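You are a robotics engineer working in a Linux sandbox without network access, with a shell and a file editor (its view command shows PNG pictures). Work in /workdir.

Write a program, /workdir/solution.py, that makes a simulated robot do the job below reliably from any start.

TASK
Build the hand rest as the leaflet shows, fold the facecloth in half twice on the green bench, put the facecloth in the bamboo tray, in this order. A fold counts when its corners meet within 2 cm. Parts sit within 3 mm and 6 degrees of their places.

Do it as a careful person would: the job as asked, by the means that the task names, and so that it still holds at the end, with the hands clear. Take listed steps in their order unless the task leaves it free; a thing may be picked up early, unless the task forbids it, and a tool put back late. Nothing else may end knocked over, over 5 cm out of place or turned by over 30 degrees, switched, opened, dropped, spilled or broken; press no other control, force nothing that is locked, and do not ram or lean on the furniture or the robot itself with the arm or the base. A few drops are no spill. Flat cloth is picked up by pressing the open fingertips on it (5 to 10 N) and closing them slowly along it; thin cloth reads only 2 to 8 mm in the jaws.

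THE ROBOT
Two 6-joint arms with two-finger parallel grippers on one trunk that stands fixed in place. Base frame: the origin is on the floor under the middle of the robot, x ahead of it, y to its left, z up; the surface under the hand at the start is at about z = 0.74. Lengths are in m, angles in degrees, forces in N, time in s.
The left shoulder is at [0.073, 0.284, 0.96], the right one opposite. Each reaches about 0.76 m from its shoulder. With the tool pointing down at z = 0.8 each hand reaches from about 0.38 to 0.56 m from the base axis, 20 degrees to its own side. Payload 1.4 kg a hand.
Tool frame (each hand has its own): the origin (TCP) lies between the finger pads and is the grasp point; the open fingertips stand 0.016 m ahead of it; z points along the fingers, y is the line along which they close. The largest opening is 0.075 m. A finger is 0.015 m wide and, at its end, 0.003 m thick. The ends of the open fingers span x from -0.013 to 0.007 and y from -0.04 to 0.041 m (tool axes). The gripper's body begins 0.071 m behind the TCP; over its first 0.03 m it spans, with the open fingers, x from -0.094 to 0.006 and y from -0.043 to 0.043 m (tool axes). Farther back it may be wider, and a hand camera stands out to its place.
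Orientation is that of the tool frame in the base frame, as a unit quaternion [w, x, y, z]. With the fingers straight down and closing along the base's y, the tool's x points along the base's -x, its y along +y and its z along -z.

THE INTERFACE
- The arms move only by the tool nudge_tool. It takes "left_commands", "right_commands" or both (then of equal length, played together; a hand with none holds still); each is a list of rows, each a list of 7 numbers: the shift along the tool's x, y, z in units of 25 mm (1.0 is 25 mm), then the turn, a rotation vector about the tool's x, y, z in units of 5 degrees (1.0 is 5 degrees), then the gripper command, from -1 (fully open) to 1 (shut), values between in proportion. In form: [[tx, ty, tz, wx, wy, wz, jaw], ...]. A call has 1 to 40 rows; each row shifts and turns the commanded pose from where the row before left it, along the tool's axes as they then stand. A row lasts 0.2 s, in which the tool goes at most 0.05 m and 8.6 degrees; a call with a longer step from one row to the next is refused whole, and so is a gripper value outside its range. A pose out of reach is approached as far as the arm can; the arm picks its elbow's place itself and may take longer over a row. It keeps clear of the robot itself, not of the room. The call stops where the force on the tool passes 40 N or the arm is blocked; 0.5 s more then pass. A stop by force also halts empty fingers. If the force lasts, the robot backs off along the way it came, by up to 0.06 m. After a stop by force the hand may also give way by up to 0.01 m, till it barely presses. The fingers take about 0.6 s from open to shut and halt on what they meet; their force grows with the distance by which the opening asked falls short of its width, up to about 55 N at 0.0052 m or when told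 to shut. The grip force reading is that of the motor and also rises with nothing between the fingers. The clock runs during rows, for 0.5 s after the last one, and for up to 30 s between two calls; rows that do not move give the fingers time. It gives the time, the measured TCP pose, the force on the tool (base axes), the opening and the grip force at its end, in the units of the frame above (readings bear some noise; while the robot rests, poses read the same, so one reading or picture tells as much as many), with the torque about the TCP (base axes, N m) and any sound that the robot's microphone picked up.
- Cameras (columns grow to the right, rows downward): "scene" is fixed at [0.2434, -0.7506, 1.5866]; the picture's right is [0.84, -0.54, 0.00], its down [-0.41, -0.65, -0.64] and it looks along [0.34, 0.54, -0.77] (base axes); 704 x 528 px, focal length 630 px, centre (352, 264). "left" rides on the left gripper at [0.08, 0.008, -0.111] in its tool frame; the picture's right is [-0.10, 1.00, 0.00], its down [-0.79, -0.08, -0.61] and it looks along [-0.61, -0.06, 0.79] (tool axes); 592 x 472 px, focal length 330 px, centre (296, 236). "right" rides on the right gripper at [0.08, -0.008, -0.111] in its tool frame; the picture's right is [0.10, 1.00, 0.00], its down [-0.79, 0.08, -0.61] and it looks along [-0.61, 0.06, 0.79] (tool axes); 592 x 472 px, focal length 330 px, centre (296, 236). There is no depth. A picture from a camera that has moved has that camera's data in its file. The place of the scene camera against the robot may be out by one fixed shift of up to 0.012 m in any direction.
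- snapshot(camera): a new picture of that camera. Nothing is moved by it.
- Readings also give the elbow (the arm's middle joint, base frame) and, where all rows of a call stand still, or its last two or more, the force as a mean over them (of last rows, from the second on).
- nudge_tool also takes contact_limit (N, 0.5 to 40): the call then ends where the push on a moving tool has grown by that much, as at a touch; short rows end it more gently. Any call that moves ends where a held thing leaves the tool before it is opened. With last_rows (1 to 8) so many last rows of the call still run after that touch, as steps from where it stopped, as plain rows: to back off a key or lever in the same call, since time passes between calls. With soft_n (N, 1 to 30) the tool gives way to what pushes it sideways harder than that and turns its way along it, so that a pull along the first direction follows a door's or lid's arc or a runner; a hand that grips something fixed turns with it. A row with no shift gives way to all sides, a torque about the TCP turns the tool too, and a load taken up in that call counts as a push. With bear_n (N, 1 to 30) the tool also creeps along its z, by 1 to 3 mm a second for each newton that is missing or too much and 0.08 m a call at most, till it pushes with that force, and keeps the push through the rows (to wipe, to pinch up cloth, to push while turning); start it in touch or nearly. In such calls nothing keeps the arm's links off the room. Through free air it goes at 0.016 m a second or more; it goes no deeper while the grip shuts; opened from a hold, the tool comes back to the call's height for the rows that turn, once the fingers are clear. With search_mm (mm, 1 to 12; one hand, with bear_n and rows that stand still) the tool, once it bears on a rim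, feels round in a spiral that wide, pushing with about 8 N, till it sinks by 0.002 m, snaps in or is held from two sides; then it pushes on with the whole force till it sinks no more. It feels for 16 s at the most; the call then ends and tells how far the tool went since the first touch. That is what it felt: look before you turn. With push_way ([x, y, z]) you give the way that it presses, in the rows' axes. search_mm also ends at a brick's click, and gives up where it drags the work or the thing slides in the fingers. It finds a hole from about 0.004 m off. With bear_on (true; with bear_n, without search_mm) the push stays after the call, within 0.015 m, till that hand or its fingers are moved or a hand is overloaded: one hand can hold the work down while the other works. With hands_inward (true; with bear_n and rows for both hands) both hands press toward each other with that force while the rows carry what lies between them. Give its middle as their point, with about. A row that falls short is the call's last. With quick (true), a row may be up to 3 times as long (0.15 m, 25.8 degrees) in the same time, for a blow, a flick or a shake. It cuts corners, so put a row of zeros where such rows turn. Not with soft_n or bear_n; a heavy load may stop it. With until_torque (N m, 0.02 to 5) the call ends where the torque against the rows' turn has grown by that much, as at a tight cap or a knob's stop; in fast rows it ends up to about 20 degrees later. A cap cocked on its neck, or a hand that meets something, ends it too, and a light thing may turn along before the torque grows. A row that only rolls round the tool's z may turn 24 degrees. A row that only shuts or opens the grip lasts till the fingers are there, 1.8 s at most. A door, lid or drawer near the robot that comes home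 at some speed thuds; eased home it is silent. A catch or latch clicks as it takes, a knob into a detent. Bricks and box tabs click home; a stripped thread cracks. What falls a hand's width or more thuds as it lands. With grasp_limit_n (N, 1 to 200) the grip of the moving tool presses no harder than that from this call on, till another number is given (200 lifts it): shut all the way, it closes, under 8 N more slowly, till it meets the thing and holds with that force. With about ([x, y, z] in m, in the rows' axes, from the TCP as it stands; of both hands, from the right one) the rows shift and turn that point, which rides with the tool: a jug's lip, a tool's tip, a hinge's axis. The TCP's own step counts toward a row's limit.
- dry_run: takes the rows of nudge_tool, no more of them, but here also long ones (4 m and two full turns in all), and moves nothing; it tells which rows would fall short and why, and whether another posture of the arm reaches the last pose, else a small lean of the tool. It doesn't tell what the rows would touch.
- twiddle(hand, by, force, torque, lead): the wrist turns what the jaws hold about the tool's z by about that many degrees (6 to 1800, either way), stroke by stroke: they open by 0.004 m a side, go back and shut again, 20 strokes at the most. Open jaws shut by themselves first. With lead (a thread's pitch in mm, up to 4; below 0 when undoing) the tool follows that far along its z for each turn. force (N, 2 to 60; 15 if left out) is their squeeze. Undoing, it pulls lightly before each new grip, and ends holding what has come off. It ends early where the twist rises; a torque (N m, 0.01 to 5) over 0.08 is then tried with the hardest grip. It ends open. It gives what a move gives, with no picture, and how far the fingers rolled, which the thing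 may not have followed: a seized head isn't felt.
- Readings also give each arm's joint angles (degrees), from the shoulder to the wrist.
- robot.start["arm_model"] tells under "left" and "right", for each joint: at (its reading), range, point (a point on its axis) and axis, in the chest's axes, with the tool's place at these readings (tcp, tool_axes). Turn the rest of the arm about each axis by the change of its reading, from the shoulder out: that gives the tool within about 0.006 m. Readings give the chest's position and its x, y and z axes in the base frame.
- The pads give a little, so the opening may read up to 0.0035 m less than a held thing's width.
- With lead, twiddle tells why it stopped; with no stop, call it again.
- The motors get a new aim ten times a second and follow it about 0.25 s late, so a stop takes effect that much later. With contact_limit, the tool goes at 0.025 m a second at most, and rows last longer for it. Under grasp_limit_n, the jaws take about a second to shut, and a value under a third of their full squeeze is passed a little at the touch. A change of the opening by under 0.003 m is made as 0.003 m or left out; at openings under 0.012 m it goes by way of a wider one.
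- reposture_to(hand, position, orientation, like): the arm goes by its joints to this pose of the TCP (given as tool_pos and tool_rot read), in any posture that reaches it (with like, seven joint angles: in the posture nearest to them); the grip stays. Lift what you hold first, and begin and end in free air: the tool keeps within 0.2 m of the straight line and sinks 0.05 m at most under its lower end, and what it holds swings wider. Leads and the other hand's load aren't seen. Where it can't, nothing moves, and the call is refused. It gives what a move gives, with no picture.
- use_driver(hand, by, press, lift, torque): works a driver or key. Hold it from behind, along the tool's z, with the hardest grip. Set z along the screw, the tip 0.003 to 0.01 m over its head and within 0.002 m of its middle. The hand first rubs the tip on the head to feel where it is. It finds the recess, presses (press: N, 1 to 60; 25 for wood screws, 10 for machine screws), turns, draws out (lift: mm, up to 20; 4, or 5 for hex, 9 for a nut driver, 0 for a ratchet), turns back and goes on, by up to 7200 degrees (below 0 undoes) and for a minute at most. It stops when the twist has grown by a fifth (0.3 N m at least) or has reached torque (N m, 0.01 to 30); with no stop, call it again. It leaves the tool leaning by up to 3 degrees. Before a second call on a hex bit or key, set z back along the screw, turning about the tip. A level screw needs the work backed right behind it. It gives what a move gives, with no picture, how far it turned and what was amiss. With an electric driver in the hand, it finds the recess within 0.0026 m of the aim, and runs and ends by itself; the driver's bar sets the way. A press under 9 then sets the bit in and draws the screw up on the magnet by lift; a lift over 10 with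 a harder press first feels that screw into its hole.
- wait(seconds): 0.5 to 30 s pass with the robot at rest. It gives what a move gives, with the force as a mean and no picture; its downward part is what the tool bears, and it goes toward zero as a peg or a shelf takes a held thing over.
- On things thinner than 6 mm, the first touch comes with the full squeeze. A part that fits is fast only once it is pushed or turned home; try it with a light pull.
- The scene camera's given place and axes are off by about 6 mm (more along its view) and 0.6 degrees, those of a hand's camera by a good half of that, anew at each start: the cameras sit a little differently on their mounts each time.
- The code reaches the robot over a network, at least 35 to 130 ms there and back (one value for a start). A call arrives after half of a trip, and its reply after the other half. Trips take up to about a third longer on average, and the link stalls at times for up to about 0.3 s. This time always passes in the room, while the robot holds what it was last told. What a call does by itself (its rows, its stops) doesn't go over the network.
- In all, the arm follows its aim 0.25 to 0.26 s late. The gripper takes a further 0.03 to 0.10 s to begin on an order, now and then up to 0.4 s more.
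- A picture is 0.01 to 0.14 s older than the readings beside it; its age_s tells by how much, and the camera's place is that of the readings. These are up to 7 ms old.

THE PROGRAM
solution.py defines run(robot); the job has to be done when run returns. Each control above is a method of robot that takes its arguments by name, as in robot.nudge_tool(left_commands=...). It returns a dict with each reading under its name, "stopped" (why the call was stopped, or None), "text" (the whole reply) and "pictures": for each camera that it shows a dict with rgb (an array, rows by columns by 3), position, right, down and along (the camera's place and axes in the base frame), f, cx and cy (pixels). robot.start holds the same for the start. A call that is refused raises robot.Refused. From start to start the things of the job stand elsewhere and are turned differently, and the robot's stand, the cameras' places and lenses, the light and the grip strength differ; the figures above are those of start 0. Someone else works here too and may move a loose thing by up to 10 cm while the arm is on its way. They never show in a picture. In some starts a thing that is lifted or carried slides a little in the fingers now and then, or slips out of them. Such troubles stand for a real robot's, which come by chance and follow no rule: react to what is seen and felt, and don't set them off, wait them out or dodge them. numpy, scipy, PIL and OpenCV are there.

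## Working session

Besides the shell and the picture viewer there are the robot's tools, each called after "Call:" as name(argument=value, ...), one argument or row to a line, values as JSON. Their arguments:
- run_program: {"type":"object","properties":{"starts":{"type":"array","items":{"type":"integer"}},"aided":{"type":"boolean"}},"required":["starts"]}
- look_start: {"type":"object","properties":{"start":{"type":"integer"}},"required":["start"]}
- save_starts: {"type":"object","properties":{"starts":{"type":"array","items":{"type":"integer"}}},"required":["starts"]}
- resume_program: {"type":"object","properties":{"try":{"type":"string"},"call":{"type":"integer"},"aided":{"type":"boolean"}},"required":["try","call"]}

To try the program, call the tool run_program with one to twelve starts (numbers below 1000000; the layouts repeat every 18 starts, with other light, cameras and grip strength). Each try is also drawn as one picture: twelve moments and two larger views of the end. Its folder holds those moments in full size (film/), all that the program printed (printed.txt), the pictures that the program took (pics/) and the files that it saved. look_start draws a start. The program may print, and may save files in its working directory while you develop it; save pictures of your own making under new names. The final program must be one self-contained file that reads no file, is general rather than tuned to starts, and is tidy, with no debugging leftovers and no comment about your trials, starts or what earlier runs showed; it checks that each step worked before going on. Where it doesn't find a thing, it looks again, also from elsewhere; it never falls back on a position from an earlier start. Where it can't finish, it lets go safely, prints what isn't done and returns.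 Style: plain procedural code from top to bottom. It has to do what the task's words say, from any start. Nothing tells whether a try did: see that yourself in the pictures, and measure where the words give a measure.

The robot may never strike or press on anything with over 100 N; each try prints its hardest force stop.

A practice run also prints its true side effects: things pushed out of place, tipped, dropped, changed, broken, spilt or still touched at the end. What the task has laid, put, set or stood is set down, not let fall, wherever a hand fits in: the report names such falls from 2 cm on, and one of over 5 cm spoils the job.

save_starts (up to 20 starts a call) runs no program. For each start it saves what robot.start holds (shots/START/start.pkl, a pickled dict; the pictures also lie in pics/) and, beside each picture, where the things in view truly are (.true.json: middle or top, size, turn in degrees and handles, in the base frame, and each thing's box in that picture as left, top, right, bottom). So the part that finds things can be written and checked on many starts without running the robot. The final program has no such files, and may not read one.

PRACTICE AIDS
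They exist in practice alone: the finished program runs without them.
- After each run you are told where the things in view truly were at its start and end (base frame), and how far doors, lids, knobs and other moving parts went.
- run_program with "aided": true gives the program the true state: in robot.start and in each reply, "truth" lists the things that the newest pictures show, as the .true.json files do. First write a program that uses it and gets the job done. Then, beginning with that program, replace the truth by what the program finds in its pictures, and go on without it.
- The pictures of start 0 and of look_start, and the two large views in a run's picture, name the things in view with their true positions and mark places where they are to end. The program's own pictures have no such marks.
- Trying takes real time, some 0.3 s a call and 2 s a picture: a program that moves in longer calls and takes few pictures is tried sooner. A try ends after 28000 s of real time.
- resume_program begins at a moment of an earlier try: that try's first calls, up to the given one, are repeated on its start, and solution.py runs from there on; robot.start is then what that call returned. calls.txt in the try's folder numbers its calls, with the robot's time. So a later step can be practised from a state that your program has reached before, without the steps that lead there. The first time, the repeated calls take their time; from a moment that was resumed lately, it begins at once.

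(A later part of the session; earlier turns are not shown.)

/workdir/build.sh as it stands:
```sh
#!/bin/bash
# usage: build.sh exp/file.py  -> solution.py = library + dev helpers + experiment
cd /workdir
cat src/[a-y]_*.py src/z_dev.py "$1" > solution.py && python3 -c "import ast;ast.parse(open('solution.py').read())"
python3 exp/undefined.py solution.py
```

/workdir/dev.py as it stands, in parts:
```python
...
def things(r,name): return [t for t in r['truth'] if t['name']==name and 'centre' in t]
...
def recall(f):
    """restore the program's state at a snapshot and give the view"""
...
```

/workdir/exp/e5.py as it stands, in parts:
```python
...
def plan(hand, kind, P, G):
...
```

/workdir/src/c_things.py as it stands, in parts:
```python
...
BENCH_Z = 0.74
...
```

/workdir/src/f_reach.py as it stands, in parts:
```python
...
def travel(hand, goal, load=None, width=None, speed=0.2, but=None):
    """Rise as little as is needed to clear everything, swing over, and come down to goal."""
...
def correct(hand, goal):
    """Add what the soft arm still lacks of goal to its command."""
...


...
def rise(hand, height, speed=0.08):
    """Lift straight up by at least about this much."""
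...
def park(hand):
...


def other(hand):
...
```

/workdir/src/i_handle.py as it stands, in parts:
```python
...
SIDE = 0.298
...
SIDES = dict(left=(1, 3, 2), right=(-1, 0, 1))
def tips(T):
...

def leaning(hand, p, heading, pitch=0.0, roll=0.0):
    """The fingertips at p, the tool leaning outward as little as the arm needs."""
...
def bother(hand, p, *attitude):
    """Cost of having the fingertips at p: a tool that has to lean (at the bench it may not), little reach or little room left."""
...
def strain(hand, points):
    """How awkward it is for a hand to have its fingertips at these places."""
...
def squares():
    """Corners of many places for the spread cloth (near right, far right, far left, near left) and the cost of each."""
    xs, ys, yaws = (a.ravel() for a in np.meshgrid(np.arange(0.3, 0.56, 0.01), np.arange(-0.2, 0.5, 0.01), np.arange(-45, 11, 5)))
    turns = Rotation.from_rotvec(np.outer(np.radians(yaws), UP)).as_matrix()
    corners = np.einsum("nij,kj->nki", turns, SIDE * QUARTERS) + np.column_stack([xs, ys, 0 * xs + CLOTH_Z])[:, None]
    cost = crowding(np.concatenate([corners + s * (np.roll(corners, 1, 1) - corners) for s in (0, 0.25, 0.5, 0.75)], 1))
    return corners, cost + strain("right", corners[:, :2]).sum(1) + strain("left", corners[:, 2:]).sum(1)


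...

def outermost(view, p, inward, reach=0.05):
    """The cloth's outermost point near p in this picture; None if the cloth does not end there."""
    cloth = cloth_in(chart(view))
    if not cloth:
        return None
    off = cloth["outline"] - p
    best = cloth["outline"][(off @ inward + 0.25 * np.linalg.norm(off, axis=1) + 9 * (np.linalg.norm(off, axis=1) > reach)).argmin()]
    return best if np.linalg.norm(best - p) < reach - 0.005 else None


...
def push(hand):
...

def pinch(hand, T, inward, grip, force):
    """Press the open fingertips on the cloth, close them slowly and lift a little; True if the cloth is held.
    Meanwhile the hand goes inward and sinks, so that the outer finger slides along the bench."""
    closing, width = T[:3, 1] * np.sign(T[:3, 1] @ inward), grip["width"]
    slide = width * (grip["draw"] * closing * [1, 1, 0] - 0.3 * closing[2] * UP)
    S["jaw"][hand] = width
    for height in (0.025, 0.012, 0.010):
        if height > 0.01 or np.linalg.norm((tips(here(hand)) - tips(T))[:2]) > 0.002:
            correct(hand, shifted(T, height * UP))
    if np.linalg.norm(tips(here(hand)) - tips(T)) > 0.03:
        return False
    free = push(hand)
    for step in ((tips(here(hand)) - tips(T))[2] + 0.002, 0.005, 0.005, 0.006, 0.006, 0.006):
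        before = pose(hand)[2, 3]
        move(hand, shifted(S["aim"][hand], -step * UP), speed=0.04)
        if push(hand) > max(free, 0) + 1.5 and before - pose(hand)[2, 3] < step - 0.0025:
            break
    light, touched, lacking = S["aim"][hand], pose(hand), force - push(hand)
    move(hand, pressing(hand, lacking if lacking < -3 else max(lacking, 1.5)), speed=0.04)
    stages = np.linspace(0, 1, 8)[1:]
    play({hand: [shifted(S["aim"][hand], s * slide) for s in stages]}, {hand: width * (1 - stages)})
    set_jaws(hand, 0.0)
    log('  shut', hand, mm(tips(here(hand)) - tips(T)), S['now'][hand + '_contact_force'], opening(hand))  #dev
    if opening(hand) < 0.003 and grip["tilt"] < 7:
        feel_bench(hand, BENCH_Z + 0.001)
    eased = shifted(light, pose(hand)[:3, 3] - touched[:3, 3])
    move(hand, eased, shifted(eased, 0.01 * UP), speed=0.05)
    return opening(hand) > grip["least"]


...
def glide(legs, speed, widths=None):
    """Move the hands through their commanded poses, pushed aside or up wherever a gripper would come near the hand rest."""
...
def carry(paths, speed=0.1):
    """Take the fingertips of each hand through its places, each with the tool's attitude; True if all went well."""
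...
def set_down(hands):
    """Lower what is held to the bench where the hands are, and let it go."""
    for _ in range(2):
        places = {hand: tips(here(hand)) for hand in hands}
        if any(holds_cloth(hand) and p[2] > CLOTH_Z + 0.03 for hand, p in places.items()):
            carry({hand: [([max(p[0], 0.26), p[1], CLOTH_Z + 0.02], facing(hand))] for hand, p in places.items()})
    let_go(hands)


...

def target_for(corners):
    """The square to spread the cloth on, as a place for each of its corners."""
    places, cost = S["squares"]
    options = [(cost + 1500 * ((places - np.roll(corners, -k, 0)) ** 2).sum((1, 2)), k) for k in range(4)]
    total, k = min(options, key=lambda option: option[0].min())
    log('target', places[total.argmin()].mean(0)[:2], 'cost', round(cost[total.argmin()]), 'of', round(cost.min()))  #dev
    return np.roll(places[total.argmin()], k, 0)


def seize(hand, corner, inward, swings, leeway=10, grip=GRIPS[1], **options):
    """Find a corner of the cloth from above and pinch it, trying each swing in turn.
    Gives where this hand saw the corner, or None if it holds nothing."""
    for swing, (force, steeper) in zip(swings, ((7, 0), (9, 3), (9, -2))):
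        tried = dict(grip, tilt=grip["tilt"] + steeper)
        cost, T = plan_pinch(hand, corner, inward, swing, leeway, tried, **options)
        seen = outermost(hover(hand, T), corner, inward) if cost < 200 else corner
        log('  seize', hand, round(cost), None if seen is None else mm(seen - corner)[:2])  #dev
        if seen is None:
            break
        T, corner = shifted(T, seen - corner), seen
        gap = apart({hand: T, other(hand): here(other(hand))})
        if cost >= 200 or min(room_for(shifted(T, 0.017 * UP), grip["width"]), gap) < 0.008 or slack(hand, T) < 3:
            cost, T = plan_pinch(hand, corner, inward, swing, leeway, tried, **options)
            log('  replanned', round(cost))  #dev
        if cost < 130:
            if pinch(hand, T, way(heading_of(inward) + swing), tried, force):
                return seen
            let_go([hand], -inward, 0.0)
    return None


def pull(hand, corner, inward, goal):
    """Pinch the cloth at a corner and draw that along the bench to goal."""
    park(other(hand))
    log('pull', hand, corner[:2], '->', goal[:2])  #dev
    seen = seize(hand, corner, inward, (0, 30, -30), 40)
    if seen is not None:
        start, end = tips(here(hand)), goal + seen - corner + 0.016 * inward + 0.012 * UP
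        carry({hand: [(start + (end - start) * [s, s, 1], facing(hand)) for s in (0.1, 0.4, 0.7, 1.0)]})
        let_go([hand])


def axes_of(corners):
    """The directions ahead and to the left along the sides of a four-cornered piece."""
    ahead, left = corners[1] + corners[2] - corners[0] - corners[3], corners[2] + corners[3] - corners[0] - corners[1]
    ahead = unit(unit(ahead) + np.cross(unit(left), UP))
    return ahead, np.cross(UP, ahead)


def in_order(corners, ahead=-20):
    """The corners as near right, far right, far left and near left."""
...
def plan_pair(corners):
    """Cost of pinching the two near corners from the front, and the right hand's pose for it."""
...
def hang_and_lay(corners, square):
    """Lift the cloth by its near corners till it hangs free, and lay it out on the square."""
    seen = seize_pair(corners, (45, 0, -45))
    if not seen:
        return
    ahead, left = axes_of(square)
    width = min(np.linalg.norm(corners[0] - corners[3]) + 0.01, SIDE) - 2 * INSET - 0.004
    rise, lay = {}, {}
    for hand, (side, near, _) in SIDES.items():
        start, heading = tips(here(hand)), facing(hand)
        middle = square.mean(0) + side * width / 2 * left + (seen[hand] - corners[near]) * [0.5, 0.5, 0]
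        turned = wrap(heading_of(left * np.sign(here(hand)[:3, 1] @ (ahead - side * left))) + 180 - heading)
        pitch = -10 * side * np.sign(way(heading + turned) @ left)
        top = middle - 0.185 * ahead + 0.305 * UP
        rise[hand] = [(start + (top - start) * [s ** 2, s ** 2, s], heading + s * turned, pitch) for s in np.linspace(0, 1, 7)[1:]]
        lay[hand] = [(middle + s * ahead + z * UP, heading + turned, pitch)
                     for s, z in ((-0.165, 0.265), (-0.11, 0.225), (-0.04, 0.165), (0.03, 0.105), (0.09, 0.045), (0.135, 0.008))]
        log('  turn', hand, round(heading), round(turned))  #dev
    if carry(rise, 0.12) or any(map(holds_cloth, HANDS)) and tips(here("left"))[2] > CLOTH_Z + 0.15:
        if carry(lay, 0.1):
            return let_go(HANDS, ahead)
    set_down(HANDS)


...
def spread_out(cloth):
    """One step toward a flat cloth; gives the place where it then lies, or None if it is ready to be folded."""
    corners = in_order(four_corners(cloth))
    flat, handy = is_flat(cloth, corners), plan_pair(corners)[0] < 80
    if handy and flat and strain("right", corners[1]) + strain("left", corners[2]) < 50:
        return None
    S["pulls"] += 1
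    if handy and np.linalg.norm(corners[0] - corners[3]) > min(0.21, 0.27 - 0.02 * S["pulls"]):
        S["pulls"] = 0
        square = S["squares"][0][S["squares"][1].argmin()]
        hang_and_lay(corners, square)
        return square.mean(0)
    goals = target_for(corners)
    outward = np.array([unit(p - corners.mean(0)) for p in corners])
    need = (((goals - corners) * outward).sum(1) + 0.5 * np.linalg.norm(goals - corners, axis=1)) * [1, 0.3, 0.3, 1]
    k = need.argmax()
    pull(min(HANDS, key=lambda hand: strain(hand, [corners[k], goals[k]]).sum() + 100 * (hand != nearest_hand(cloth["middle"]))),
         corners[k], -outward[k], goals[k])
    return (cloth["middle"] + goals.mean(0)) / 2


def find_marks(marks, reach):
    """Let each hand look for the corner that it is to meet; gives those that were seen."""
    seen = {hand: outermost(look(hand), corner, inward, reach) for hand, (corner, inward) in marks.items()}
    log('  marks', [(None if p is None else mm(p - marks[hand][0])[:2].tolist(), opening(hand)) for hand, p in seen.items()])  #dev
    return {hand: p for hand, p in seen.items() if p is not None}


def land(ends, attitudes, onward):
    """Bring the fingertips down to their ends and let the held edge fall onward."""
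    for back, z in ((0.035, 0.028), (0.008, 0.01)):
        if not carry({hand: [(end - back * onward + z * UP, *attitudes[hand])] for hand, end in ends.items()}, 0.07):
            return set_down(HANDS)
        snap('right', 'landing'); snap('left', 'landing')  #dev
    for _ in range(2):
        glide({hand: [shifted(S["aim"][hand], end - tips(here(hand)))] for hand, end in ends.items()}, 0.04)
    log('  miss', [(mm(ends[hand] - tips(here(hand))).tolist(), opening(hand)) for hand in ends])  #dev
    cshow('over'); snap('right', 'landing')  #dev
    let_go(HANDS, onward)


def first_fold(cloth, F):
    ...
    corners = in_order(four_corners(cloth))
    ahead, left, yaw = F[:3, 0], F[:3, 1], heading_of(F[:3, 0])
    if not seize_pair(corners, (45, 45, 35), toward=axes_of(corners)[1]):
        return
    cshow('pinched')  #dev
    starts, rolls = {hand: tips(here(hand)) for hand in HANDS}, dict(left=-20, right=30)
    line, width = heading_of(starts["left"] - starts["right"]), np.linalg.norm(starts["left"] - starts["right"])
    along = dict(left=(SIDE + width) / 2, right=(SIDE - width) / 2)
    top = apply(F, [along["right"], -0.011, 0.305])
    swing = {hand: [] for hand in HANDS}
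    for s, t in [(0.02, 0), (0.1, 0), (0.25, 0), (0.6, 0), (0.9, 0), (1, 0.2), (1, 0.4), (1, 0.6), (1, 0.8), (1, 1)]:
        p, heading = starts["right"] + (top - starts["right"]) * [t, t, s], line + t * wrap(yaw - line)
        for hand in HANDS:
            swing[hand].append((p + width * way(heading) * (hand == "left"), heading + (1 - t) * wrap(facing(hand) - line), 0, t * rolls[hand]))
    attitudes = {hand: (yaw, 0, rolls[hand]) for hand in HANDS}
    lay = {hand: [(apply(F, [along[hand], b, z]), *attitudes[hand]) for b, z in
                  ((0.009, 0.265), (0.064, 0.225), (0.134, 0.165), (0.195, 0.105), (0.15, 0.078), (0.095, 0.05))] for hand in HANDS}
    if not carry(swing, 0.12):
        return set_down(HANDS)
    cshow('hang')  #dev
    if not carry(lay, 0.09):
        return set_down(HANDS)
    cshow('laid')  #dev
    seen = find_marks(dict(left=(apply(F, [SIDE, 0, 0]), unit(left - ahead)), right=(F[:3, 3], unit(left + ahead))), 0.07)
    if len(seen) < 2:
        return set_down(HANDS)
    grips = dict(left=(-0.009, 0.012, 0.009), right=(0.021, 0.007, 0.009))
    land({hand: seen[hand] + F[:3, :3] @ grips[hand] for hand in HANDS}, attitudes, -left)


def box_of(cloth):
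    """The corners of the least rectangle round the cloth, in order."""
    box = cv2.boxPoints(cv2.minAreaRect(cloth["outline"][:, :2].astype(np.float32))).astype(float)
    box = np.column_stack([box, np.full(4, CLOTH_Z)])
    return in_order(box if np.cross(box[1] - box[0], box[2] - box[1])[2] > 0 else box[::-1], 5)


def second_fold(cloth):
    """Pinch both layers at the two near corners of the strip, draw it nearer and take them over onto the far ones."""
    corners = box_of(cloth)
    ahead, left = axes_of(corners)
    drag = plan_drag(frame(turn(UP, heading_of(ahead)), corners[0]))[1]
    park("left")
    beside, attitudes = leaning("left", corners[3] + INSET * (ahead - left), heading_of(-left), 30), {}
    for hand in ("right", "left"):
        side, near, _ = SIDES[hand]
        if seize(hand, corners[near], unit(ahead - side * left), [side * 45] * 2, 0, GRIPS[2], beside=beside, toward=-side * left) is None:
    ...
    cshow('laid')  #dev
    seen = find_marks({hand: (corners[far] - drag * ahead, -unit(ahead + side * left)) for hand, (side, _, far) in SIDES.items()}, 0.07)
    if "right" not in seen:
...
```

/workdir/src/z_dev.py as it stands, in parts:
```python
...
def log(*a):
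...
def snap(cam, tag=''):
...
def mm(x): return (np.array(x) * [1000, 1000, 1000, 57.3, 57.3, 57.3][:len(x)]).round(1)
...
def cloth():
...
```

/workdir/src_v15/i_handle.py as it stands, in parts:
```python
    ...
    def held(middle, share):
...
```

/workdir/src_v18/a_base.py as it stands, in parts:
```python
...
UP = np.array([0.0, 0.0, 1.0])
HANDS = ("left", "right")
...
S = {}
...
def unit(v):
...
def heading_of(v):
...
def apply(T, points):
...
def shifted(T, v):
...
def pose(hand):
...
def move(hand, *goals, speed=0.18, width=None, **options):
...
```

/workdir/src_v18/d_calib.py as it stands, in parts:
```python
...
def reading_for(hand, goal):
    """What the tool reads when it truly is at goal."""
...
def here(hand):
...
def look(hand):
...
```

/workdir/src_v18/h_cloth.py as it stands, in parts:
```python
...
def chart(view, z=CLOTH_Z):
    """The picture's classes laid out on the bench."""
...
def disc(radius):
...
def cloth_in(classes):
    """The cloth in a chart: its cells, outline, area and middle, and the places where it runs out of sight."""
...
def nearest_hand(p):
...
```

```bash
cd /workdir; cp -r src src_v19; python3 - <<'EOF'
import re
p='src/i_handle.py'; s=open(p).read()

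# squares with a margin for the near corners, and a lazily checked choice
s=s.replace('''np.arange(-0.2, 0.5, 0.01), np.arange(-45, 11, 5)))''','''np.arange(-0.2, 0.5, 0.01), np.arange(-45, 6, 5)))''')
s=s.replace('''    return corners, cost + strain("right", corners[:, :2]).sum(1) + strain("left", corners[:, 2:]).sum(1)
''','''    cost += 2000 * np.maximum(0.26 - corners[:, :, 0], 0).sum(1) + 2 * strain("right", corners[:, 0]) + 2 * np.maximum(yaws, 0)
    return corners, cost + strain("right", corners[:, :2]).sum(1) + strain("left", corners[:, 2:]).sum(1)
''')
a=s.index('def target_for('); b=s.index('def seize(')
s=s[:a]+'''def target_for(corners, inertia=1500):
    """The square to spread the cloth on, as a place for each of its corners; inertia weighs the way there."""
    places, cost = S["squares"]
    ways = np.array([((places - np.roll(corners, -k, 0)) ** 2).sum((1, 2)) for k in range(4)])
    total = cost + inertia * ways.min(0)
    for _ in range(12):
        best = total.argmin()
        if plan_pair(places[best])[0] < 50:
            break
        total += 15 * (np.linalg.norm(places - places[best], axis=2).max(1) < 0.035)
    log('target', places[best].mean(0)[:2], 'cost', round(cost[best]), 'of', round(cost.min()))  #dev
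    return np.roll(places[best], ways[:, best].argmin(), 0)


'''+s[b:]

a=s.index('def pinch('); b=s.index('    light, touched, lacking')
s=s[:a]+'''def touch(hand, T):
    """Come down on T till the fingertips bear lightly; False if the hand does not get there."""
    for height in (0.025, 0.012, 0.010):
        if height > 0.01 or np.linalg.norm((tips(here(hand)) - tips(T))[:2]) > 0.002:
            correct(hand, shifted(T, height * UP))
    if np.linalg.norm(tips(here(hand)) - tips(T)) > 0.03:
        return False
    free = push(hand)
    for step in ((tips(here(hand)) - tips(T))[2] + 0.002, 0.005, 0.005, 0.006, 0.006, 0.006):
        before = pose(hand)[2, 3]
        move(hand, shifted(S["aim"][hand], -step * UP), speed=0.04)
        if push(hand) > max(free, 0) + 1.5 and before - pose(hand)[2, 3] < step - 0.0025:
            break
    return True


def pinch(hand, T, inward, grip, force):
    """Press the open fingertips on the cloth, close them slowly and lift a little; True if the cloth is held.
    Meanwhile the hand goes inward and sinks, so that the outer finger slides along the bench."""
    closing, width = T[:3, 1] * np.sign(T[:3, 1] @ inward), grip["width"]
    slide = width * (grip["draw"] * closing * [1, 1, 0] - 0.3 * closing[2] * UP)
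    S["jaw"][hand] = width
    if not touch(hand, T):
        return False
'''+s[b:]

a=s.index('def pull('); b=s.index('def axes_of(')
s=s[:a]+'''def stroke(hand, start, end):
    """Fingertip places and headings along a straight stroke over the bench."""
    points = [(start + s * (end - start)) * [1, 1, 0] + (BENCH_Z + 0.003) * UP for s in np.linspace(0, 1, 5)]
    return [(p, heading_of(p - S["arm"][hand]["base"])) for p in points]


def pull(hand, start, end):
    """Set the shut fingertips on the cloth and slide it along the bench."""
    park(other(hand))
    poses = [leaning(hand, *stop) for stop in stroke(hand, start, end)]
    travel(hand, leaning(hand, start + 0.07 * UP, heading_of(-poses[0][:3, 0])), width=0.0, speed=0.25)
    if touch(hand, poses[0]):
        press = (S["aim"][hand] - reading_for(hand, poses[0]))[2, 3] - 0.002
        glide({hand: [shifted(reading_for(hand, T), press * UP) for T in poses]}, 0.07)
        log('  pulled', hand, mm(press * UP)[2], mm(tips(here(hand)) - end), S['now'][hand + '_contact_force'])  #dev
    rise(hand, 0.05)


'''+s[b:]

s=s.replace('''for s, z in ((-0.165, 0.265), (-0.11, 0.225), (-0.04, 0.165), (0.03, 0.105), (0.09, 0.045), (0.135, 0.008))]''',
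'''for s, z in ((-0.165, 0.28), (-0.115, 0.255), (-0.07, 0.225), (-0.01, 0.165), (0.045, 0.105), (0.1, 0.045), (0.135, 0.008))]''')

a=s.index('        square = S["squares"][0][S["squares"][1].argmin()]'); b=s.index('def find_marks(')
s=s[:a]+'''        square = in_order(target_for(corners, 0))
        hang_and_lay(corners, square)
        return square.mean(0)
    goals, plans = target_for(corners), []
    for corner, goal, weight in zip(corners, goals, (1, 0.3, 0.3, 1)):
        inward = unit(cloth["middle"] - corner)
        need = weight * ((corner - goal) @ inward + 0.5 * np.linalg.norm(goal - corner))
        start = spot_on(cloth, corner)
        for hand in HANDS:
            cost = sum(bother(hand, *stop) for stop in stroke(hand, start, start + goal - corner)[::2])
            plans.append((cost / 8000 - need + 0.01 * (hand != nearest_hand(cloth["middle"])), hand, start, start + goal - corner))
    log('pull', [round(1000 * p[0]) for p in plans], *[np.round(x[:2], 2) for x in min(plans, key=lambda plan: plan[0])[2:]])  #dev
    pull(*min(plans, key=lambda plan: plan[0])[1:])
    return (cloth["middle"] + goals.mean(0)) / 2


def spot_on(cloth, corner):
    """The place nearest to a corner that lies well on the cloth."""
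    spots = places(np.argwhere(cv2.erode(cloth["mask"], disc(0.018)))[:, ::-1])
    return spots[np.linalg.norm(spots - corner, axis=1).argmin()] if len(spots) else cloth["middle"]


'''+s[b:]

s=s.replace('''    return best if np.linalg.norm(best - p) < reach - 0.005 else None
''','''    cut_off = (np.linalg.norm(cloth["hidden"] - best, axis=1) < 0.004).any()
    return best if np.linalg.norm(best - p) < reach - 0.005 and not cut_off else None
''')

a=s.index('def land('); b=s.index('    for _ in range(2):\n        glide({hand: [shifted(S["aim"]')
s=s[:a]+'''def land(marks, aim, attitudes, onward, watchers):
    """Bring the held corners down on their marks and let the held edge fall onward.
    aim: the fingertips' places for given marks; watchers: the hands that go on seeing theirs."""
    for back, z in ((0.035, 0.028), (0.012, 0.012), (0, 0)):
        seen = find_marks({hand: marks[hand] for hand in (watchers if back < 0.03 else HANDS)}, 0.07 if back > 0.01 else 0.025)
        marks = {hand: (seen.get(hand, corner), inward) for hand, (corner, inward) in marks.items()}
        ends = aim({hand: corner for hand, (corner, _) in marks.items()})
        if back and not carry({hand: [(end - back * onward + z * UP, *attitudes[hand])] for hand, end in ends.items()}, 0.07):
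            return set_down(HANDS)
        for h in HANDS: snap(h, 'landing')  #dev
'''+s[b:]
s=s.replace('''((0.009, 0.265), (0.064, 0.225), (0.134, 0.165), (0.195, 0.105), (0.15, 0.078), (0.095, 0.05))] for hand in HANDS}''',
'''((0.005, 0.28), (0.055, 0.255), (0.098, 0.225), (0.155, 0.165), (0.2, 0.105), (0.155, 0.078), (0.105, 0.052))] for hand in HANDS}''')
s=s.replace("top = apply(F, [along[\"right\"], -0.011, 0.305])","top = apply(F, [along[\"right\"], -0.018, 0.305])")
a=s.index('    seen = find_marks(dict(left=(apply(F, [SIDE'); b=s.index('def box_of(')
s=s[:a]+'''    marks = dict(left=(apply(F, [SIDE, 0.01, 0]), unit(left - ahead)), right=(apply(F, [0, 0.01, 0]), unit(left + ahead)))
    grips = dict(left=(-0.009, 0.012, 0.009), right=(0.021, 0.009, 0.009))
    land(marks, lambda seen: {hand: seen[hand] + F[:3, :3] @ grips[hand] for hand in HANDS}, attitudes, -left, ["right"])


'''+s[b:]
a=s.index('    seen = find_marks({hand: (corners[far]')
s=s[:a]+'''
    def aim(seen):
        end = seen["right"] + 0.016 * UP - 0.014 * ahead + 0.016 * left
        skew = np.clip((seen["left"] - seen["right"]) @ ahead, -0.015, 0.015)
        return dict(right=end, left=end + left * ((starts["left"] - starts["right"]) @ left) + skew * ahead)
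    land({hand: (corners[far] - drag * ahead, -unit(ahead + side * left)) for hand, (side, _, far) in SIDES.items()}, aim, attitudes, ahead, ["right"])
'''
open(p,'w').write(s)
EOF
./build.sh exp/e22.py; grep -n "def land" -A18 src/i_handle.py
```

```text
443:def land(marks, aim, attitudes, onward, watchers):
444-    """Bring the held corners down on their marks and let the held edge fall onward.
445-    aim: the fingertips' places for given marks; watchers: the hands that go on seeing theirs."""
446-    for back, z in ((0.035, 0.028), (0.012, 0.012), (0, 0)):
447-        seen = find_marks({hand: marks[hand] for hand in (watchers if back < 0.03 else HANDS)}, 0.07 if back > 0.01 else 0.025)
448-        marks = {hand: (seen.get(hand, corner), inward) for hand, (corner, inward) in marks.items()}
449-        ends = aim({hand: corner for hand, (corner, _) in marks.items()})
450-        if back and not carry({hand: [(end - back * onward + z * UP, *attitudes[hand])] for hand, end in ends.items()}, 0.07):
451-            return set_down(HANDS)
452-        for h in HANDS: snap(h, 'landing')  #dev
453-    for _ in range(2):
454-        glide({hand: [shifted(S["aim"][hand], end - tips(here(hand)))] for hand, end in ends.items()}, 0.04)
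455-    log('  miss', [(mm(ends[hand] - tips(here(hand))).tolist(), opening(hand)) for hand in ends])  #dev
456-    cshow('over'); snap('right', 'landing')  #dev
457-    let_go(HANDS, onward)
458-
459-
460-def first_fold(cloth, F):
461-    """Hang the cloth by its near corners, swing it a quarter round, lay half of it out to the left and fold the rest back.
```

```bash
cd /workdir; python3 - <<'EOF'
p='src/i_handle.py'; s=open(p).read()
a=s.index('def land('); b=s.index('    for _ in range(2):\n        glide({hand: [shifted(S["aim"]')
s=s[:a]+'''def land(marks, aim, attitudes, onward):
    """Bring the held corners down on their marks and let the held edge fall onward; aim gives the fingertips' places for the marks.
    Only the right hand sees its mark to the end; a mark that is not seen is taken to be as far off as the other."""
    sighted = set()
    for back, z, hands, reach in ((0.035, 0.028, HANDS, 0.07), (0.012, 0.012, ["right"], 0.05), (0, 0, ["right"], 0.025)):
        seen = find_marks({hand: marks[hand] for hand in hands}, reach)
        sighted |= set(seen)
        moved = next((p - marks[hand][0] for hand, p in seen.items()), 0)
        marks = {hand: (seen.get(hand, corner + moved * (hand not in sighted)), inward) for hand, (corner, inward) in marks.items()}
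        ends = aim({hand: corner for hand, (corner, _) in marks.items()})
        if back and not carry({hand: [(end - back * onward + z * UP, *attitudes[hand])] for hand, end in ends.items()}, 0.07):
            return set_down(HANDS)
        snap('left', 'landing')  #dev
'''+s[b:]
s=s.replace(', attitudes, -left, ["right"])',', attitudes, -left)').replace(', aim, attitudes, ahead, ["right"])',', aim, attitudes, ahead)')
open(p,'w').write(s)
EOF
./build.sh exp/e22.py
cat > exp/k39.py <<'EOF'
exec(open('/workdir/dev.py').read())
n=0;bad=[]
for f in sorted(glob.glob('/workdir/runs/031_start*/snap_*hover*')):
    r,v=recall(f); t=things(r,'facecloth')
    if not t: continue
    C=np.array(t[0]['own_corners']); p=tips(here(r['cam'])); k=np.linalg.norm((C-p)[:,:2],axis=1).argmin(); c=cloth_in(chart(v))
    if np.linalg.norm((C[k]-p)[:2])>0.05 or not c: continue
    inward=unit((np.array(t[0]['centre'])-C[k])*[1,1,0]); n+=1
    if outermost(v,C[k],inward) is None: bad.append(f[14:])
print(n,bad)
EOF
python3 exp/k39.py
cat > exp/k40.py <<'EOF'
exec(open('/workdir/dev.py').read())
import time
def log(*a): print('   ',*a)
def pull(*a): print('PULL',a[0])
def hang_and_lay(c,sq): print('HANG',sq.mean(0),round(heading_of(axes_of(sq)[0])))
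for s in (0,29,19,22,8):
    fs=sorted(glob.glob(f'/workdir/runs/032_start{s}/snap_*survey*'))
    for f in (fs[0],fs[min(len(fs)-1,5)]):
        r,v=recall(f); c=cloth_in(chart(v)); S['pulls']=0; t=time.time(); S['squares']=squares(); print(s,f[-25:]); spread_out(c); print(round(time.time()-t,1))
EOF
python3 exp/k40.py | grep -v "shape" | awk '/pair/{printf "%s/%s ",$2,$3; next} {print}'
```

```text
115 ['031_start15/snap_037_left_hover.pkl', '031_start15/snap_042_right_hover.pkl', '031_start9/snap_037_right_hover.pkl']
0 snap_004_scene_survey.pkl
545/77 3/3     target [0.5  0.05] cost 724 of 578
    pull [-240, -228, -73, -58, 8, 271, -27, -3] [0.4  0.16] [ 0.38 -0.07]
PULL left
1.2
0 /snap_015_left_survey.pkl
17/15 10/1     target [0.43 0.  ] cost 15 of 15
HANG [0.43  0.    0.744] 0
0.5
29 snap_003_scene_survey.pkl
10/830 1/6     target [0.48 0.11] cost 133 of 130
    pull [-64, -47, -84, -68, -75, 27, 55, 291] [0.36 0.12] [ 0.48 -0.08]
PULL left
0.6
29 /snap_014_left_survey.pkl
15/1234 1/27     target [0.45 0.3 ] cost 109 of 63
    pull [-65, -41, -11, 3, -5, 576, -38, 572] [0.3  0.32] [0.28 0.22]
PULL left
0.5
19 snap_003_scene_survey.pkl
283/663 2/8     target [0.52 0.23] cost 499 of 484
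    pull [-211, -192, -26, 108, -12, 612, -134, -21] [0.46 0.22] [0.38 0.1 ]
PULL left
0.7
19 /snap_014_left_survey.pkl
18/31 1/11     target [0.42 0.28] cost 59 of 43
    pull [-110, -95, -34, 16, -14, 582, -41, 190] [0.33 0.22] [0.31 0.14]
PULL left
0.7
22 snap_003_scene_survey.pkl
2/185 2/5     target [0.45 0.21] cost 289 of 257
    pull [-275, -257, -34, -5, 0, 461, -147, 65] [0.5  0.17] [0.29 0.1 ]
PULL left
0.4
22 /snap_014_left_survey.pkl
2/16 2/6     target [0.44 0.17] cost 30 of 30
HANG [0.44  0.17  0.744] -10
0.3
8 snap_003_scene_survey.pkl
129/40 1/17     target [0.52 0.19] cost 89 of 89
    pull [-127, -110, -97, -78, -23, 89, -114, -61] [0.4  0.22] [0.33 0.16]
PULL left
0.9
8 /snap_016_left_survey.pkl
7/18 2/6     target [0.44 0.16] cost 28 of 28
HANG [0.44  0.16  0.744] -10
0.3
```

```bash
cd /workdir; python3 - <<'EOF'
p='src/i_handle.py'; s=open(p).read()
s=s.replace('''def outermost(view, p, inward, reach=0.05):
    """The cloth's outermost point near p in this picture; None if the cloth does not end there."""''','''def outermost(view, p, inward, reach=0.05, margin=0.0):
    """The cloth's outermost point near p in this picture; None if the cloth does not end there, or within margin of what is hidden."""''')
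s=s.replace('axis=1) < 0.004).any()','axis=1) < margin).any()').replace('outermost(look(hand), corner, inward, reach)','outermost(look(hand), corner, inward, reach, 0.004)')
open(p,'w').write(s)
EOF
./build.sh exp/e22.py
```

```text
(no output)
```

Call:
run_program(
  starts=[0,29,19,22,23,33,3,8,12,16,2,14],
  aided=true,
)

```text
start 0: the program ran to its end; ended at 546 s after 281 calls; force stops 1, the hardest at 40 N; side effects: none; picture: runs/034_start0/film.png
truly, at the start (base frame, m): walnut bridge middle [0.447, -0.419, 0.756], turned 155.0 degrees; brass leg middle [0.553, -0.314, 0.782], turned -26.0 degrees; brass leg middle [0.473, -0.275, 0.782], turned -26.0 degrees; wrist cushion middle [0.532, -0.375, 0.759], turned 152.0 degrees; wrist cushion middle [0.429, -0.325, 0.759], turned 156.0 degrees; facecloth middle [0.479, 0.193, 0.755], its own corners [[0.428, 0.248, 0.743], [0.363, 0.136, 0.752], [0.596, 0.139, 0.743], [0.561, 0.338, 0.746]], 48% lying open; green bench top [0.578, -0.053, 0.74], turned -90.0 degrees; bamboo tray top [0.471, -0.369, 0.747], turned 154.0 degrees; bamboo tray middle [0.458, -0.396, 0.751], turned 154.0 degrees
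truly, at the end (base frame, m): walnut bridge middle [0.447, -0.419, 0.756], turned 155.0 degrees; brass leg middle [0.553, -0.314, 0.782], turned -26.0 degrees; brass leg middle [0.473, -0.275, 0.782], turned -26.0 degrees; wrist cushion middle [0.532, -0.375, 0.759], turned 152.0 degrees; wrist cushion middle [0.429, -0.325, 0.759], turned 156.0 degrees; facecloth middle [0.395, 0.007, 0.752], its own corners [[0.494, 0.004, 0.753], [0.492, 0.006, 0.763], [0.484, -0.021, 0.762], [0.492, 0.001, 0.745]], 28% lying open; green bench top [0.578, -0.053, 0.74], turned -90.0 degrees; bamboo tray top [0.471, -0.369, 0.747], turned 154.0 degrees; bamboo tray middle [0.458, -0.396, 0.751], turned 154.0 degrees

start 29: the program ran to its end; ended at 393 s after 193 calls; force stops 0; side effects: none; picture: runs/034_start29/film.png
truly, at the start (base frame, m): walnut bridge middle [0.304, -0.243, 0.756], turned 69.0 degrees; brass leg middle [0.417, -0.342, 0.782], turned -112.0 degrees; brass leg middle [0.45, -0.258, 0.782], turned -112.0 degrees; wrist cushion middle [0.355, -0.325, 0.759], turned 66.0 degrees; wrist cushion middle [0.397, -0.219, 0.759], turned 70.0 degrees; facecloth middle [0.372, 0.307, 0.755], its own corners [[0.302, 0.332, 0.743], [0.298, 0.205, 0.752], [0.494, 0.32, 0.743], [0.371, 0.47, 0.746]], 48% lying open; green bench top [0.477, 0.147, 0.74], turned -90.0 degrees; bamboo tray top [0.356, -0.264, 0.747], turned 68.0 degrees; bamboo tray middle [0.327, -0.253, 0.751], turned 68.0 degrees; hand rest leaflet middle [0.689, 0.003, 0.873], turned -95.0 degrees
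truly, at the end (base frame, m): walnut bridge middle [0.304, -0.243, 0.756], turned 69.0 degrees; brass leg middle [0.417, -0.342, 0.782], turned -112.0 degrees; brass leg middle [0.45, -0.258, 0.782], turned -112.0 degrees; wrist cushion middle [0.355, -0.325, 0.759], turned 66.0 degrees; wrist cushion middle [0.397, -0.219, 0.759], turned 70.0 degrees; facecloth middle [0.415, 0.272, 0.746], its own corners [[0.568, 0.223, 0.751], [0.284, 0.182, 0.757], [0.287, 0.189, 0.745], [0.569, 0.224, 0.745]], 51% lying open; green bench top [0.477, 0.147, 0.74], turned -90.0 degrees; bamboo tray top [0.356, -0.264, 0.747], turned 68.0 degrees; bamboo tray middle [0.327, -0.253, 0.751], turned 68.0 degrees

start 19: the program ran to its end; ended at 581 s after 309 calls; force stops 1, the hardest at 40 N; side effects: none; picture: runs/034_start19/film.png
truly, at the start (base frame, m): walnut bridge middle [0.42, -0.159, 0.756], turned 22.0 degrees; brass leg middle [0.424, -0.308, 0.782], turned -159.0 degrees; brass leg middle [0.508, -0.276, 0.782], turned -159.0 degrees; wrist cushion middle [0.394, -0.251, 0.759], turned 19.0 degrees; wrist cushion middle [0.501, -0.21, 0.759], turned 23.0 degrees; facecloth middle [0.492, 0.267, 0.756], its own corners [[0.464, 0.291, 0.743], [0.378, 0.243, 0.75], [0.595, 0.233, 0.743], [0.546, 0.401, 0.745]], 43% lying open; green bench top [0.527, 0.047, 0.74], turned -90.0 degrees; bamboo tray top [0.44, -0.211, 0.747], turned 21.0 degrees; bamboo tray middle [0.429, -0.182, 0.751], turned 21.0 degrees
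truly, at the end (base frame, m): walnut bridge middle [0.42, -0.159, 0.756], turned 22.0 degrees; brass leg middle [0.424, -0.308, 0.782], turned -159.0 degrees; brass leg middle [0.508, -0.276, 0.782], turned -159.0 degrees; wrist cushion middle [0.394, -0.251, 0.759], turned 19.0 degrees; wrist cushion middle [0.501, -0.21, 0.759], turned 23.0 degrees; facecloth middle [0.374, 0.16, 0.752], its own corners [[0.468, 0.13, 0.752], [0.47, 0.137, 0.763], [0.455, 0.119, 0.762], [0.459, 0.127, 0.745]], 28% lying open; green bench top [0.527, 0.047, 0.74], turned -90.0 degrees; bamboo tray top [0.44, -0.211, 0.747], turned 21.0 degrees; bamboo tray middle [0.429, -0.182, 0.751], turned 21.0 degrees

start 22: the program ran to its end; ended at 530 s after 281 calls; force stops 0; side effects: none; picture: runs/034_start22/film.png
truly, at the start (base frame, m): walnut bridge middle [0.353, -0.201, 0.756], turned 8.0 degrees; brass leg middle [0.321, -0.347, 0.782], turned -173.0 degrees; brass leg middle [0.41, -0.337, 0.782], turned -173.0 degrees; wrist cushion middle [0.306, -0.285, 0.759], turned 5.0 degrees; wrist cushion middle [0.419, -0.271, 0.759], turned 9.0 degrees; facecloth middle [0.444, 0.223, 0.755], its own corners [[0.404, 0.282, 0.743], [0.324, 0.183, 0.752], [0.549, 0.159, 0.743], [0.55, 0.353, 0.746]], 48% lying open; green bench top [0.527, 0.047, 0.74], turned -90.0 degrees; bamboo tray top [0.36, -0.257, 0.747], turned 7.0 degrees; bamboo tray middle [0.356, -0.226, 0.751], turned 7.0 degrees
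truly, at the end (base frame, m): walnut bridge middle [0.353, -0.201, 0.756], turned 8.0 degrees; brass leg middle [0.321, -0.347, 0.782], turned -173.0 degrees; brass leg middle [0.41, -0.337, 0.782], turned -173.0 degrees; wrist cushion middle [0.306, -0.285, 0.759], turned 5.0 degrees; wrist cushion middle [0.419, -0.271, 0.759], turned 9.0 degrees; facecloth middle [0.345, 0.12, 0.752], its own corners [[0.273, 0.038, 0.753], [0.461, 0.041, 0.75], [0.444, 0.035, 0.748], [0.27, 0.041, 0.743]], 38% lying open; green bench top [0.527, 0.047, 0.74], turned -90.0 degrees; bamboo tray top [0.36, -0.257, 0.747], turned 7.0 degrees; bamboo tray middle [0.356, -0.226, 0.751], turned 7.0 degrees
truly, parts that move: light switch rocker turns from -7 (shut) to 7 (open) degrees: 7 at the start, 7 to 7 on the way, 7 at the end

start 23: the program ran to its end; ended at 573 s after 280 calls; force stops 0; side effects: none; picture: runs/034_start23/film.png
truly, at the start (base frame, m): walnut bridge middle [0.429, -0.225, 0.756], turned -25.0 degrees; brass leg middle [0.322, -0.329, 0.782], turned 154.0 degrees; brass leg middle [0.403, -0.369, 0.782], turned 154.0 degrees; wrist cushion middle [0.344, -0.269, 0.759], turned -28.0 degrees; wrist cushion middle [0.446, -0.319, 0.759], turned -24.0 degrees; facecloth middle [0.455, 0.301, 0.755], its own corners [[0.412, 0.362, 0.743], [0.335, 0.263, 0.753], [0.56, 0.239, 0.743], [0.562, 0.43, 0.746]], 49% lying open; green bench top [0.577, 0.097, 0.74], turned -90.0 degrees; bamboo tray top [0.404, -0.275, 0.747], turned -26.0 degrees; bamboo tray middle [0.417, -0.247, 0.751], turned -26.0 degrees
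truly, at the end (base frame, m): walnut bridge middle [0.429, -0.225, 0.756], turned -25.0 degrees; brass leg middle [0.322, -0.329, 0.782], turned 154.0 degrees; brass leg middle [0.403, -0.369, 0.782], turned 154.0 degrees; wrist cushion middle [0.344, -0.269, 0.759], turned -28.0 degrees; wrist cushion middle [0.446, -0.319, 0.759], turned -24.0 degrees; facecloth middle [0.563, 0.066, 0.752], its own corners [[0.651, 0.013, 0.743], [0.589, 0.003, 0.764], [0.61, 0.006, 0.758], [0.65, -0.013, 0.762]], 30% lying open; green bench top [0.577, 0.097, 0.74], turned -90.0 degrees; bamboo tray top [0.404, -0.275, 0.747], turned -26.0 degrees; bamboo tray middle [0.417, -0.247, 0.751], turned -26.0 degrees

start 33: the program ran to its end; ended at 615 s after 303 calls; force stops 0; side effects: none; picture: runs/034_start33/film.png
truly, at the start (base frame, m): walnut bridge middle [0.342, -0.323, 0.756], turned -151.0 degrees; brass leg middle [0.321, -0.174, 0.782], turned 28.0 degrees; brass leg middle [0.241, -0.216, 0.782], turned 28.0 degrees; wrist cushion middle [0.357, -0.228, 0.759], turned -154.0 degrees; wrist cushion middle [0.256, -0.281, 0.759], turned -150.0 degrees; facecloth middle [0.472, 0.189, 0.756], its own corners [[0.416, 0.235, 0.743], [0.364, 0.121, 0.757], [0.588, 0.155, 0.743], [0.527, 0.345, 0.746]], 46% lying open; green bench top [0.477, -0.003, 0.74], turned -90.0 degrees; bamboo tray top [0.316, -0.273, 0.747], turned -152.0 degrees; bamboo tray middle [0.33, -0.3, 0.751], turned -152.0 degrees; hand rest leaflet middle [0.669, -0.084, 0.873], turned -91.0 degrees
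truly, at the end (base frame, m): walnut bridge middle [0.342, -0.323, 0.756], turned -151.0 degrees; brass leg middle [0.321, -0.174, 0.782], turned 28.0 degrees; brass leg middle [0.241, -0.216, 0.782], turned 28.0 degrees; wrist cushion middle [0.357, -0.228, 0.759], turned -154.0 degrees; wrist cushion middle [0.256, -0.281, 0.759], turned -150.0 degrees; facecloth middle [0.435, 0.221, 0.751], its own corners [[0.532, 0.195, 0.755], [0.495, 0.14, 0.749], [0.475, 0.137, 0.749], [0.531, 0.196, 0.749]], 32% lying open; green bench top [0.477, -0.003, 0.74], turned -90.0 degrees; bamboo tray top [0.316, -0.273, 0.747], turned -152.0 degrees; bamboo tray middle [0.33, -0.3, 0.751], turned -152.0 degrees
truly, parts that move: light switch rocker turns from -7 (shut) to 7 (open) degrees: 7 at the start, 7 to 7 on the way, 7 at the end

start 3: the program ran to its end; ended at 438 s after 214 calls; force stops 0; side effects: none; picture: runs/034_start3/film.png
truly, at the start (base frame, m): walnut bridge middle [0.46, -0.278, 0.756], turned 173.0 degrees; brass leg middle [0.528, -0.144, 0.782], turned -8.0 degrees; brass leg middle [0.439, -0.132, 0.782], turned -8.0 degrees; wrist cushion middle [0.526, -0.209, 0.759], turned 170.0 degrees; wrist cushion middle [0.413, -0.194, 0.759], turned 174.0 degrees; facecloth middle [0.455, 0.152, 0.756], its own corners [[0.399, 0.205, 0.743], [0.347, 0.086, 0.753], [0.584, 0.103, 0.743], [0.496, 0.302, 0.746]], 45% lying open; green bench top [0.527, -0.003, 0.74], turned -90.0 degrees; bamboo tray top [0.467, -0.222, 0.747], turned 172.0 degrees; bamboo tray middle [0.463, -0.252, 0.751], turned 172.0 degrees
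truly, at the end (base frame, m): walnut bridge middle [0.46, -0.278, 0.756], turned 173.0 degrees; brass leg middle [0.528, -0.144, 0.782], turned -8.0 degrees; brass leg middle [0.439, -0.132, 0.782], turned -8.0 degrees; wrist cushion middle [0.526, -0.209, 0.759], turned 170.0 degrees; wrist cushion middle [0.413, -0.194, 0.759], turned 174.0 degrees; facecloth middle [0.481, 0.023, 0.752], its own corners [[0.573, -0.006, 0.75], [0.577, -0.013, 0.761], [0.561, -0.024, 0.761], [0.572, -0.008, 0.745]], 29% lying open; green bench top [0.527, -0.003, 0.74], turned -90.0 degrees; bamboo tray middle [0.463, -0.252, 0.751], turned 172.0 degrees

start 8: the program ran to its end; ended at 530 s after 267 calls; force stops 0; side effects: none; picture: runs/034_start8/film.png
truly, at the start (base frame, m): walnut bridge middle [0.418, -0.187, 0.756], turned -96.0 degrees; brass leg middle [0.284, -0.12, 0.782], turned 83.0 degrees; brass leg middle [0.273, -0.209, 0.782], turned 83.0 degrees; wrist cushion middle [0.348, -0.121, 0.759], turned -99.0 degrees; wrist cushion middle [0.334, -0.234, 0.759], turned -95.0 degrees; facecloth middle [0.488, 0.209, 0.756], its own corners [[0.442, 0.292, 0.743], [0.362, 0.186, 0.757], [0.592, 0.112, 0.743], [0.598, 0.328, 0.746]], 47% lying open; green bench top [0.577, 0.047, 0.74], turned -90.0 degrees; bamboo tray top [0.362, -0.18, 0.747], turned -97.0 degrees; bamboo tray middle [0.393, -0.184, 0.751], turned -97.0 degrees
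truly, at the end (base frame, m): walnut bridge middle [0.418, -0.187, 0.756], turned -96.0 degrees; brass leg middle [0.284, -0.12, 0.782], turned 83.0 degrees; brass leg middle [0.273, -0.209, 0.782], turned 83.0 degrees; wrist cushion middle [0.348, -0.121, 0.759], turned -99.0 degrees; wrist cushion middle [0.334, -0.234, 0.759], turned -95.0 degrees; facecloth middle [0.393, 0.095, 0.752], its own corners [[0.486, 0.059, 0.749], [0.488, 0.06, 0.76], [0.469, 0.039, 0.759], [0.47, 0.05, 0.746]], 28% lying open; green bench top [0.577, 0.047, 0.74], turned -90.0 degrees; bamboo tray top [0.362, -0.18, 0.747], turned -97.0 degrees; bamboo tray middle [0.393, -0.184, 0.751], turned -97.0 degrees

start 12: the program ran to its end; ended at 685 s after 346 calls; force stops 0; side effects: none; picture: runs/034_start12/film.png
truly, at the start (base frame, m): walnut bridge middle [0.535, -0.262, 0.756], turned 1.0 degrees; brass leg middle [0.486, -0.403, 0.782], turned -180.0 degrees; brass leg middle [0.576, -0.403, 0.782], turned -180.0 degrees; wrist cushion middle [0.478, -0.339, 0.759], turned -2.0 degrees; wrist cushion middle [0.592, -0.339, 0.759], turned 2.0 degrees; facecloth middle [0.592, 0.169, 0.756], its own corners [[0.55, 0.234, 0.743], [0.471, 0.131, 0.751], [0.702, 0.104, 0.743], [0.695, 0.296, 0.746]], 48% lying open; green bench top [0.627, -0.003, 0.74], turned -90.0 degrees; bamboo tray top [0.535, -0.318, 0.747], turned 0.0 degrees
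truly, at the end (base frame, m): walnut bridge middle [0.535, -0.262, 0.756], turned 1.0 degrees; brass leg middle [0.486, -0.403, 0.782], turned -180.0 degrees; brass leg middle [0.576, -0.403, 0.782], turned -180.0 degrees; wrist cushion middle [0.478, -0.339, 0.759], turned -2.0 degrees; wrist cushion middle [0.592, -0.339, 0.759], turned 2.0 degrees; facecloth middle [0.347, 0.06, 0.75], its own corners [[0.454, -0.016, 0.749], [0.23, 0.029, 0.679], [0.429, -0.031, 0.747], [0.32, -0.002, 0.749]], 33% lying open; green bench top [0.627, -0.003, 0.74], turned -90.0 degrees; bamboo tray top [0.535, -0.318, 0.747], turned 0.0 degrees; bamboo tray middle [0.535, -0.287, 0.751], turned 0.0 degrees

start 16: the program ran to its end; ended at 355 s after 174 calls; force stops 0; side effects: none; picture: runs/034_start16/film.png
truly, at the start (base frame, m): walnut bridge middle [0.487, -0.28, 0.756], turned 0.0 degrees; brass leg middle [0.434, -0.42, 0.782], turned 179.0 degrees; brass leg middle [0.524, -0.422, 0.782], turned 179.0 degrees; wrist cushion middle [0.429, -0.356, 0.759], turned -3.0 degrees; wrist cushion middle [0.542, -0.358, 0.759], turned 1.0 degrees; facecloth middle [0.58, 0.101, 0.755], its own corners [[0.522, 0.155, 0.743], [0.469, 0.034, 0.752], [0.7, 0.062, 0.743], [0.654, 0.25, 0.746]], 48% lying open; green bench top [0.577, -0.053, 0.74], turned -90.0 degrees; bamboo tray top [0.486, -0.336, 0.747], turned -1.0 degrees; bamboo tray middle [0.487, -0.305, 0.751], turned -1.0 degrees
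truly, at the end (base frame, m): walnut bridge middle [0.487, -0.28, 0.756], turned 0.0 degrees; brass leg middle [0.434, -0.42, 0.782], turned 179.0 degrees; brass leg middle [0.524, -0.422, 0.782], turned 179.0 degrees; wrist cushion middle [0.429, -0.356, 0.759], turned -3.0 degrees; wrist cushion middle [0.542, -0.358, 0.759], turned 1.0 degrees; facecloth middle [0.414, 0.077, 0.746], its own corners [[0.558, -0.004, 0.756], [0.273, 0.016, 0.76], [0.269, 0.026, 0.749], [0.551, -0.001, 0.748]], 51% lying open; green bench top [0.577, -0.053, 0.74], turned -90.0 degrees; bamboo tray top [0.486, -0.336, 0.747], turned -1.0 degrees; bamboo tray middle [0.487, -0.305, 0.751], turned -1.0 degrees

start 2: the program ran to its end; ended at 334 s after 167 calls; force stops 0; side effects: none; picture: runs/034_start2/film.png
truly, at the start (base frame, m): walnut bridge middle [0.461, -0.262, 0.756], turned 87.0 degrees; brass leg middle [0.598, -0.322, 0.782], turned -94.0 degrees; brass leg middle [0.605, -0.232, 0.782], turned -94.0 degrees; wrist cushion middle [0.534, -0.324, 0.759], turned 84.0 degrees; wrist cushion middle [0.542, -0.211, 0.759], turned 88.0 degrees; facecloth middle [0.556, 0.329, 0.754], its own corners [[0.496, 0.405, 0.743], [0.434, 0.289, 0.753], [0.672, 0.252, 0.743], [0.67, 0.454, 0.746]], 51% lying open; green bench top [0.627, 0.097, 0.74], turned -90.0 degrees; bamboo tray top [0.517, -0.266, 0.747], turned 86.0 degrees; bamboo tray middle [0.486, -0.264, 0.751], turned 86.0 degrees
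truly, at the end (base frame, m): walnut bridge middle [0.461, -0.262, 0.756], turned 87.0 degrees; brass leg middle [0.598, -0.322, 0.782], turned -94.0 degrees; brass leg middle [0.605, -0.232, 0.782], turned -94.0 degrees; wrist cushion middle [0.534, -0.324, 0.759], turned 84.0 degrees; wrist cushion middle [0.542, -0.211, 0.759], turned 88.0 degrees; facecloth middle [0.445, 0.112, 0.746], its own corners [[0.587, 0.041, 0.754], [0.312, 0.043, 0.76], [0.308, 0.053, 0.746], [0.581, 0.038, 0.748]], 51% lying open; green bench top [0.627, 0.097, 0.74], turned -90.0 degrees; bamboo tray top [0.517, -0.266, 0.747], turned 86.0 degrees; bamboo tray middle [0.486, -0.264, 0.751], turned 86.0 degrees

start 14: the program ran to its end; ended at 286 s after 147 calls; force stops 0; side effects: none; picture: runs/034_start14/film.png
truly, at the start (base frame, m): walnut bridge middle [0.494, -0.232, 0.756], turned 175.0 degrees; brass leg middle [0.559, -0.098, 0.782], turned -6.0 degrees; brass leg middle [0.47, -0.088, 0.782], turned -6.0 degrees; wrist cushion middle [0.559, -0.162, 0.759], turned 172.0 degrees; wrist cushion middle [0.446, -0.15, 0.759], turned 176.0 degrees; facecloth middle [0.527, 0.176, 0.755], its own corners [[0.461, 0.195, 0.743], [0.442, 0.087, 0.752], [0.649, 0.195, 0.743], [0.519, 0.343, 0.745]], 48% lying open; green bench top [0.628, -0.003, 0.74], turned -90.0 degrees; bamboo tray top [0.5, -0.177, 0.747], turned 174.0 degrees; bamboo tray middle [0.497, -0.207, 0.751], turned 174.0 degrees
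truly, at the end (base frame, m): walnut bridge middle [0.494, -0.232, 0.756], turned 175.0 degrees; brass leg middle [0.559, -0.098, 0.782], turned -6.0 degrees; brass leg middle [0.47, -0.088, 0.782], turned -6.0 degrees; wrist cushion middle [0.559, -0.162, 0.759], turned 172.0 degrees; wrist cushion middle [0.446, -0.15, 0.759], turned 176.0 degrees; facecloth middle [0.445, 0.056, 0.747], its own corners [[0.307, -0.013, 0.743], [0.31, -0.021, 0.764], [0.594, -0.004, 0.759], [0.59, -0.005, 0.743]], 50% lying open; green bench top [0.628, -0.003, 0.74], turned -90.0 degrees; bamboo tray top [0.5, -0.177, 0.747], turned 174.0 degrees; bamboo tray middle [0.497, -0.207, 0.751], turned 174.0 degrees
```

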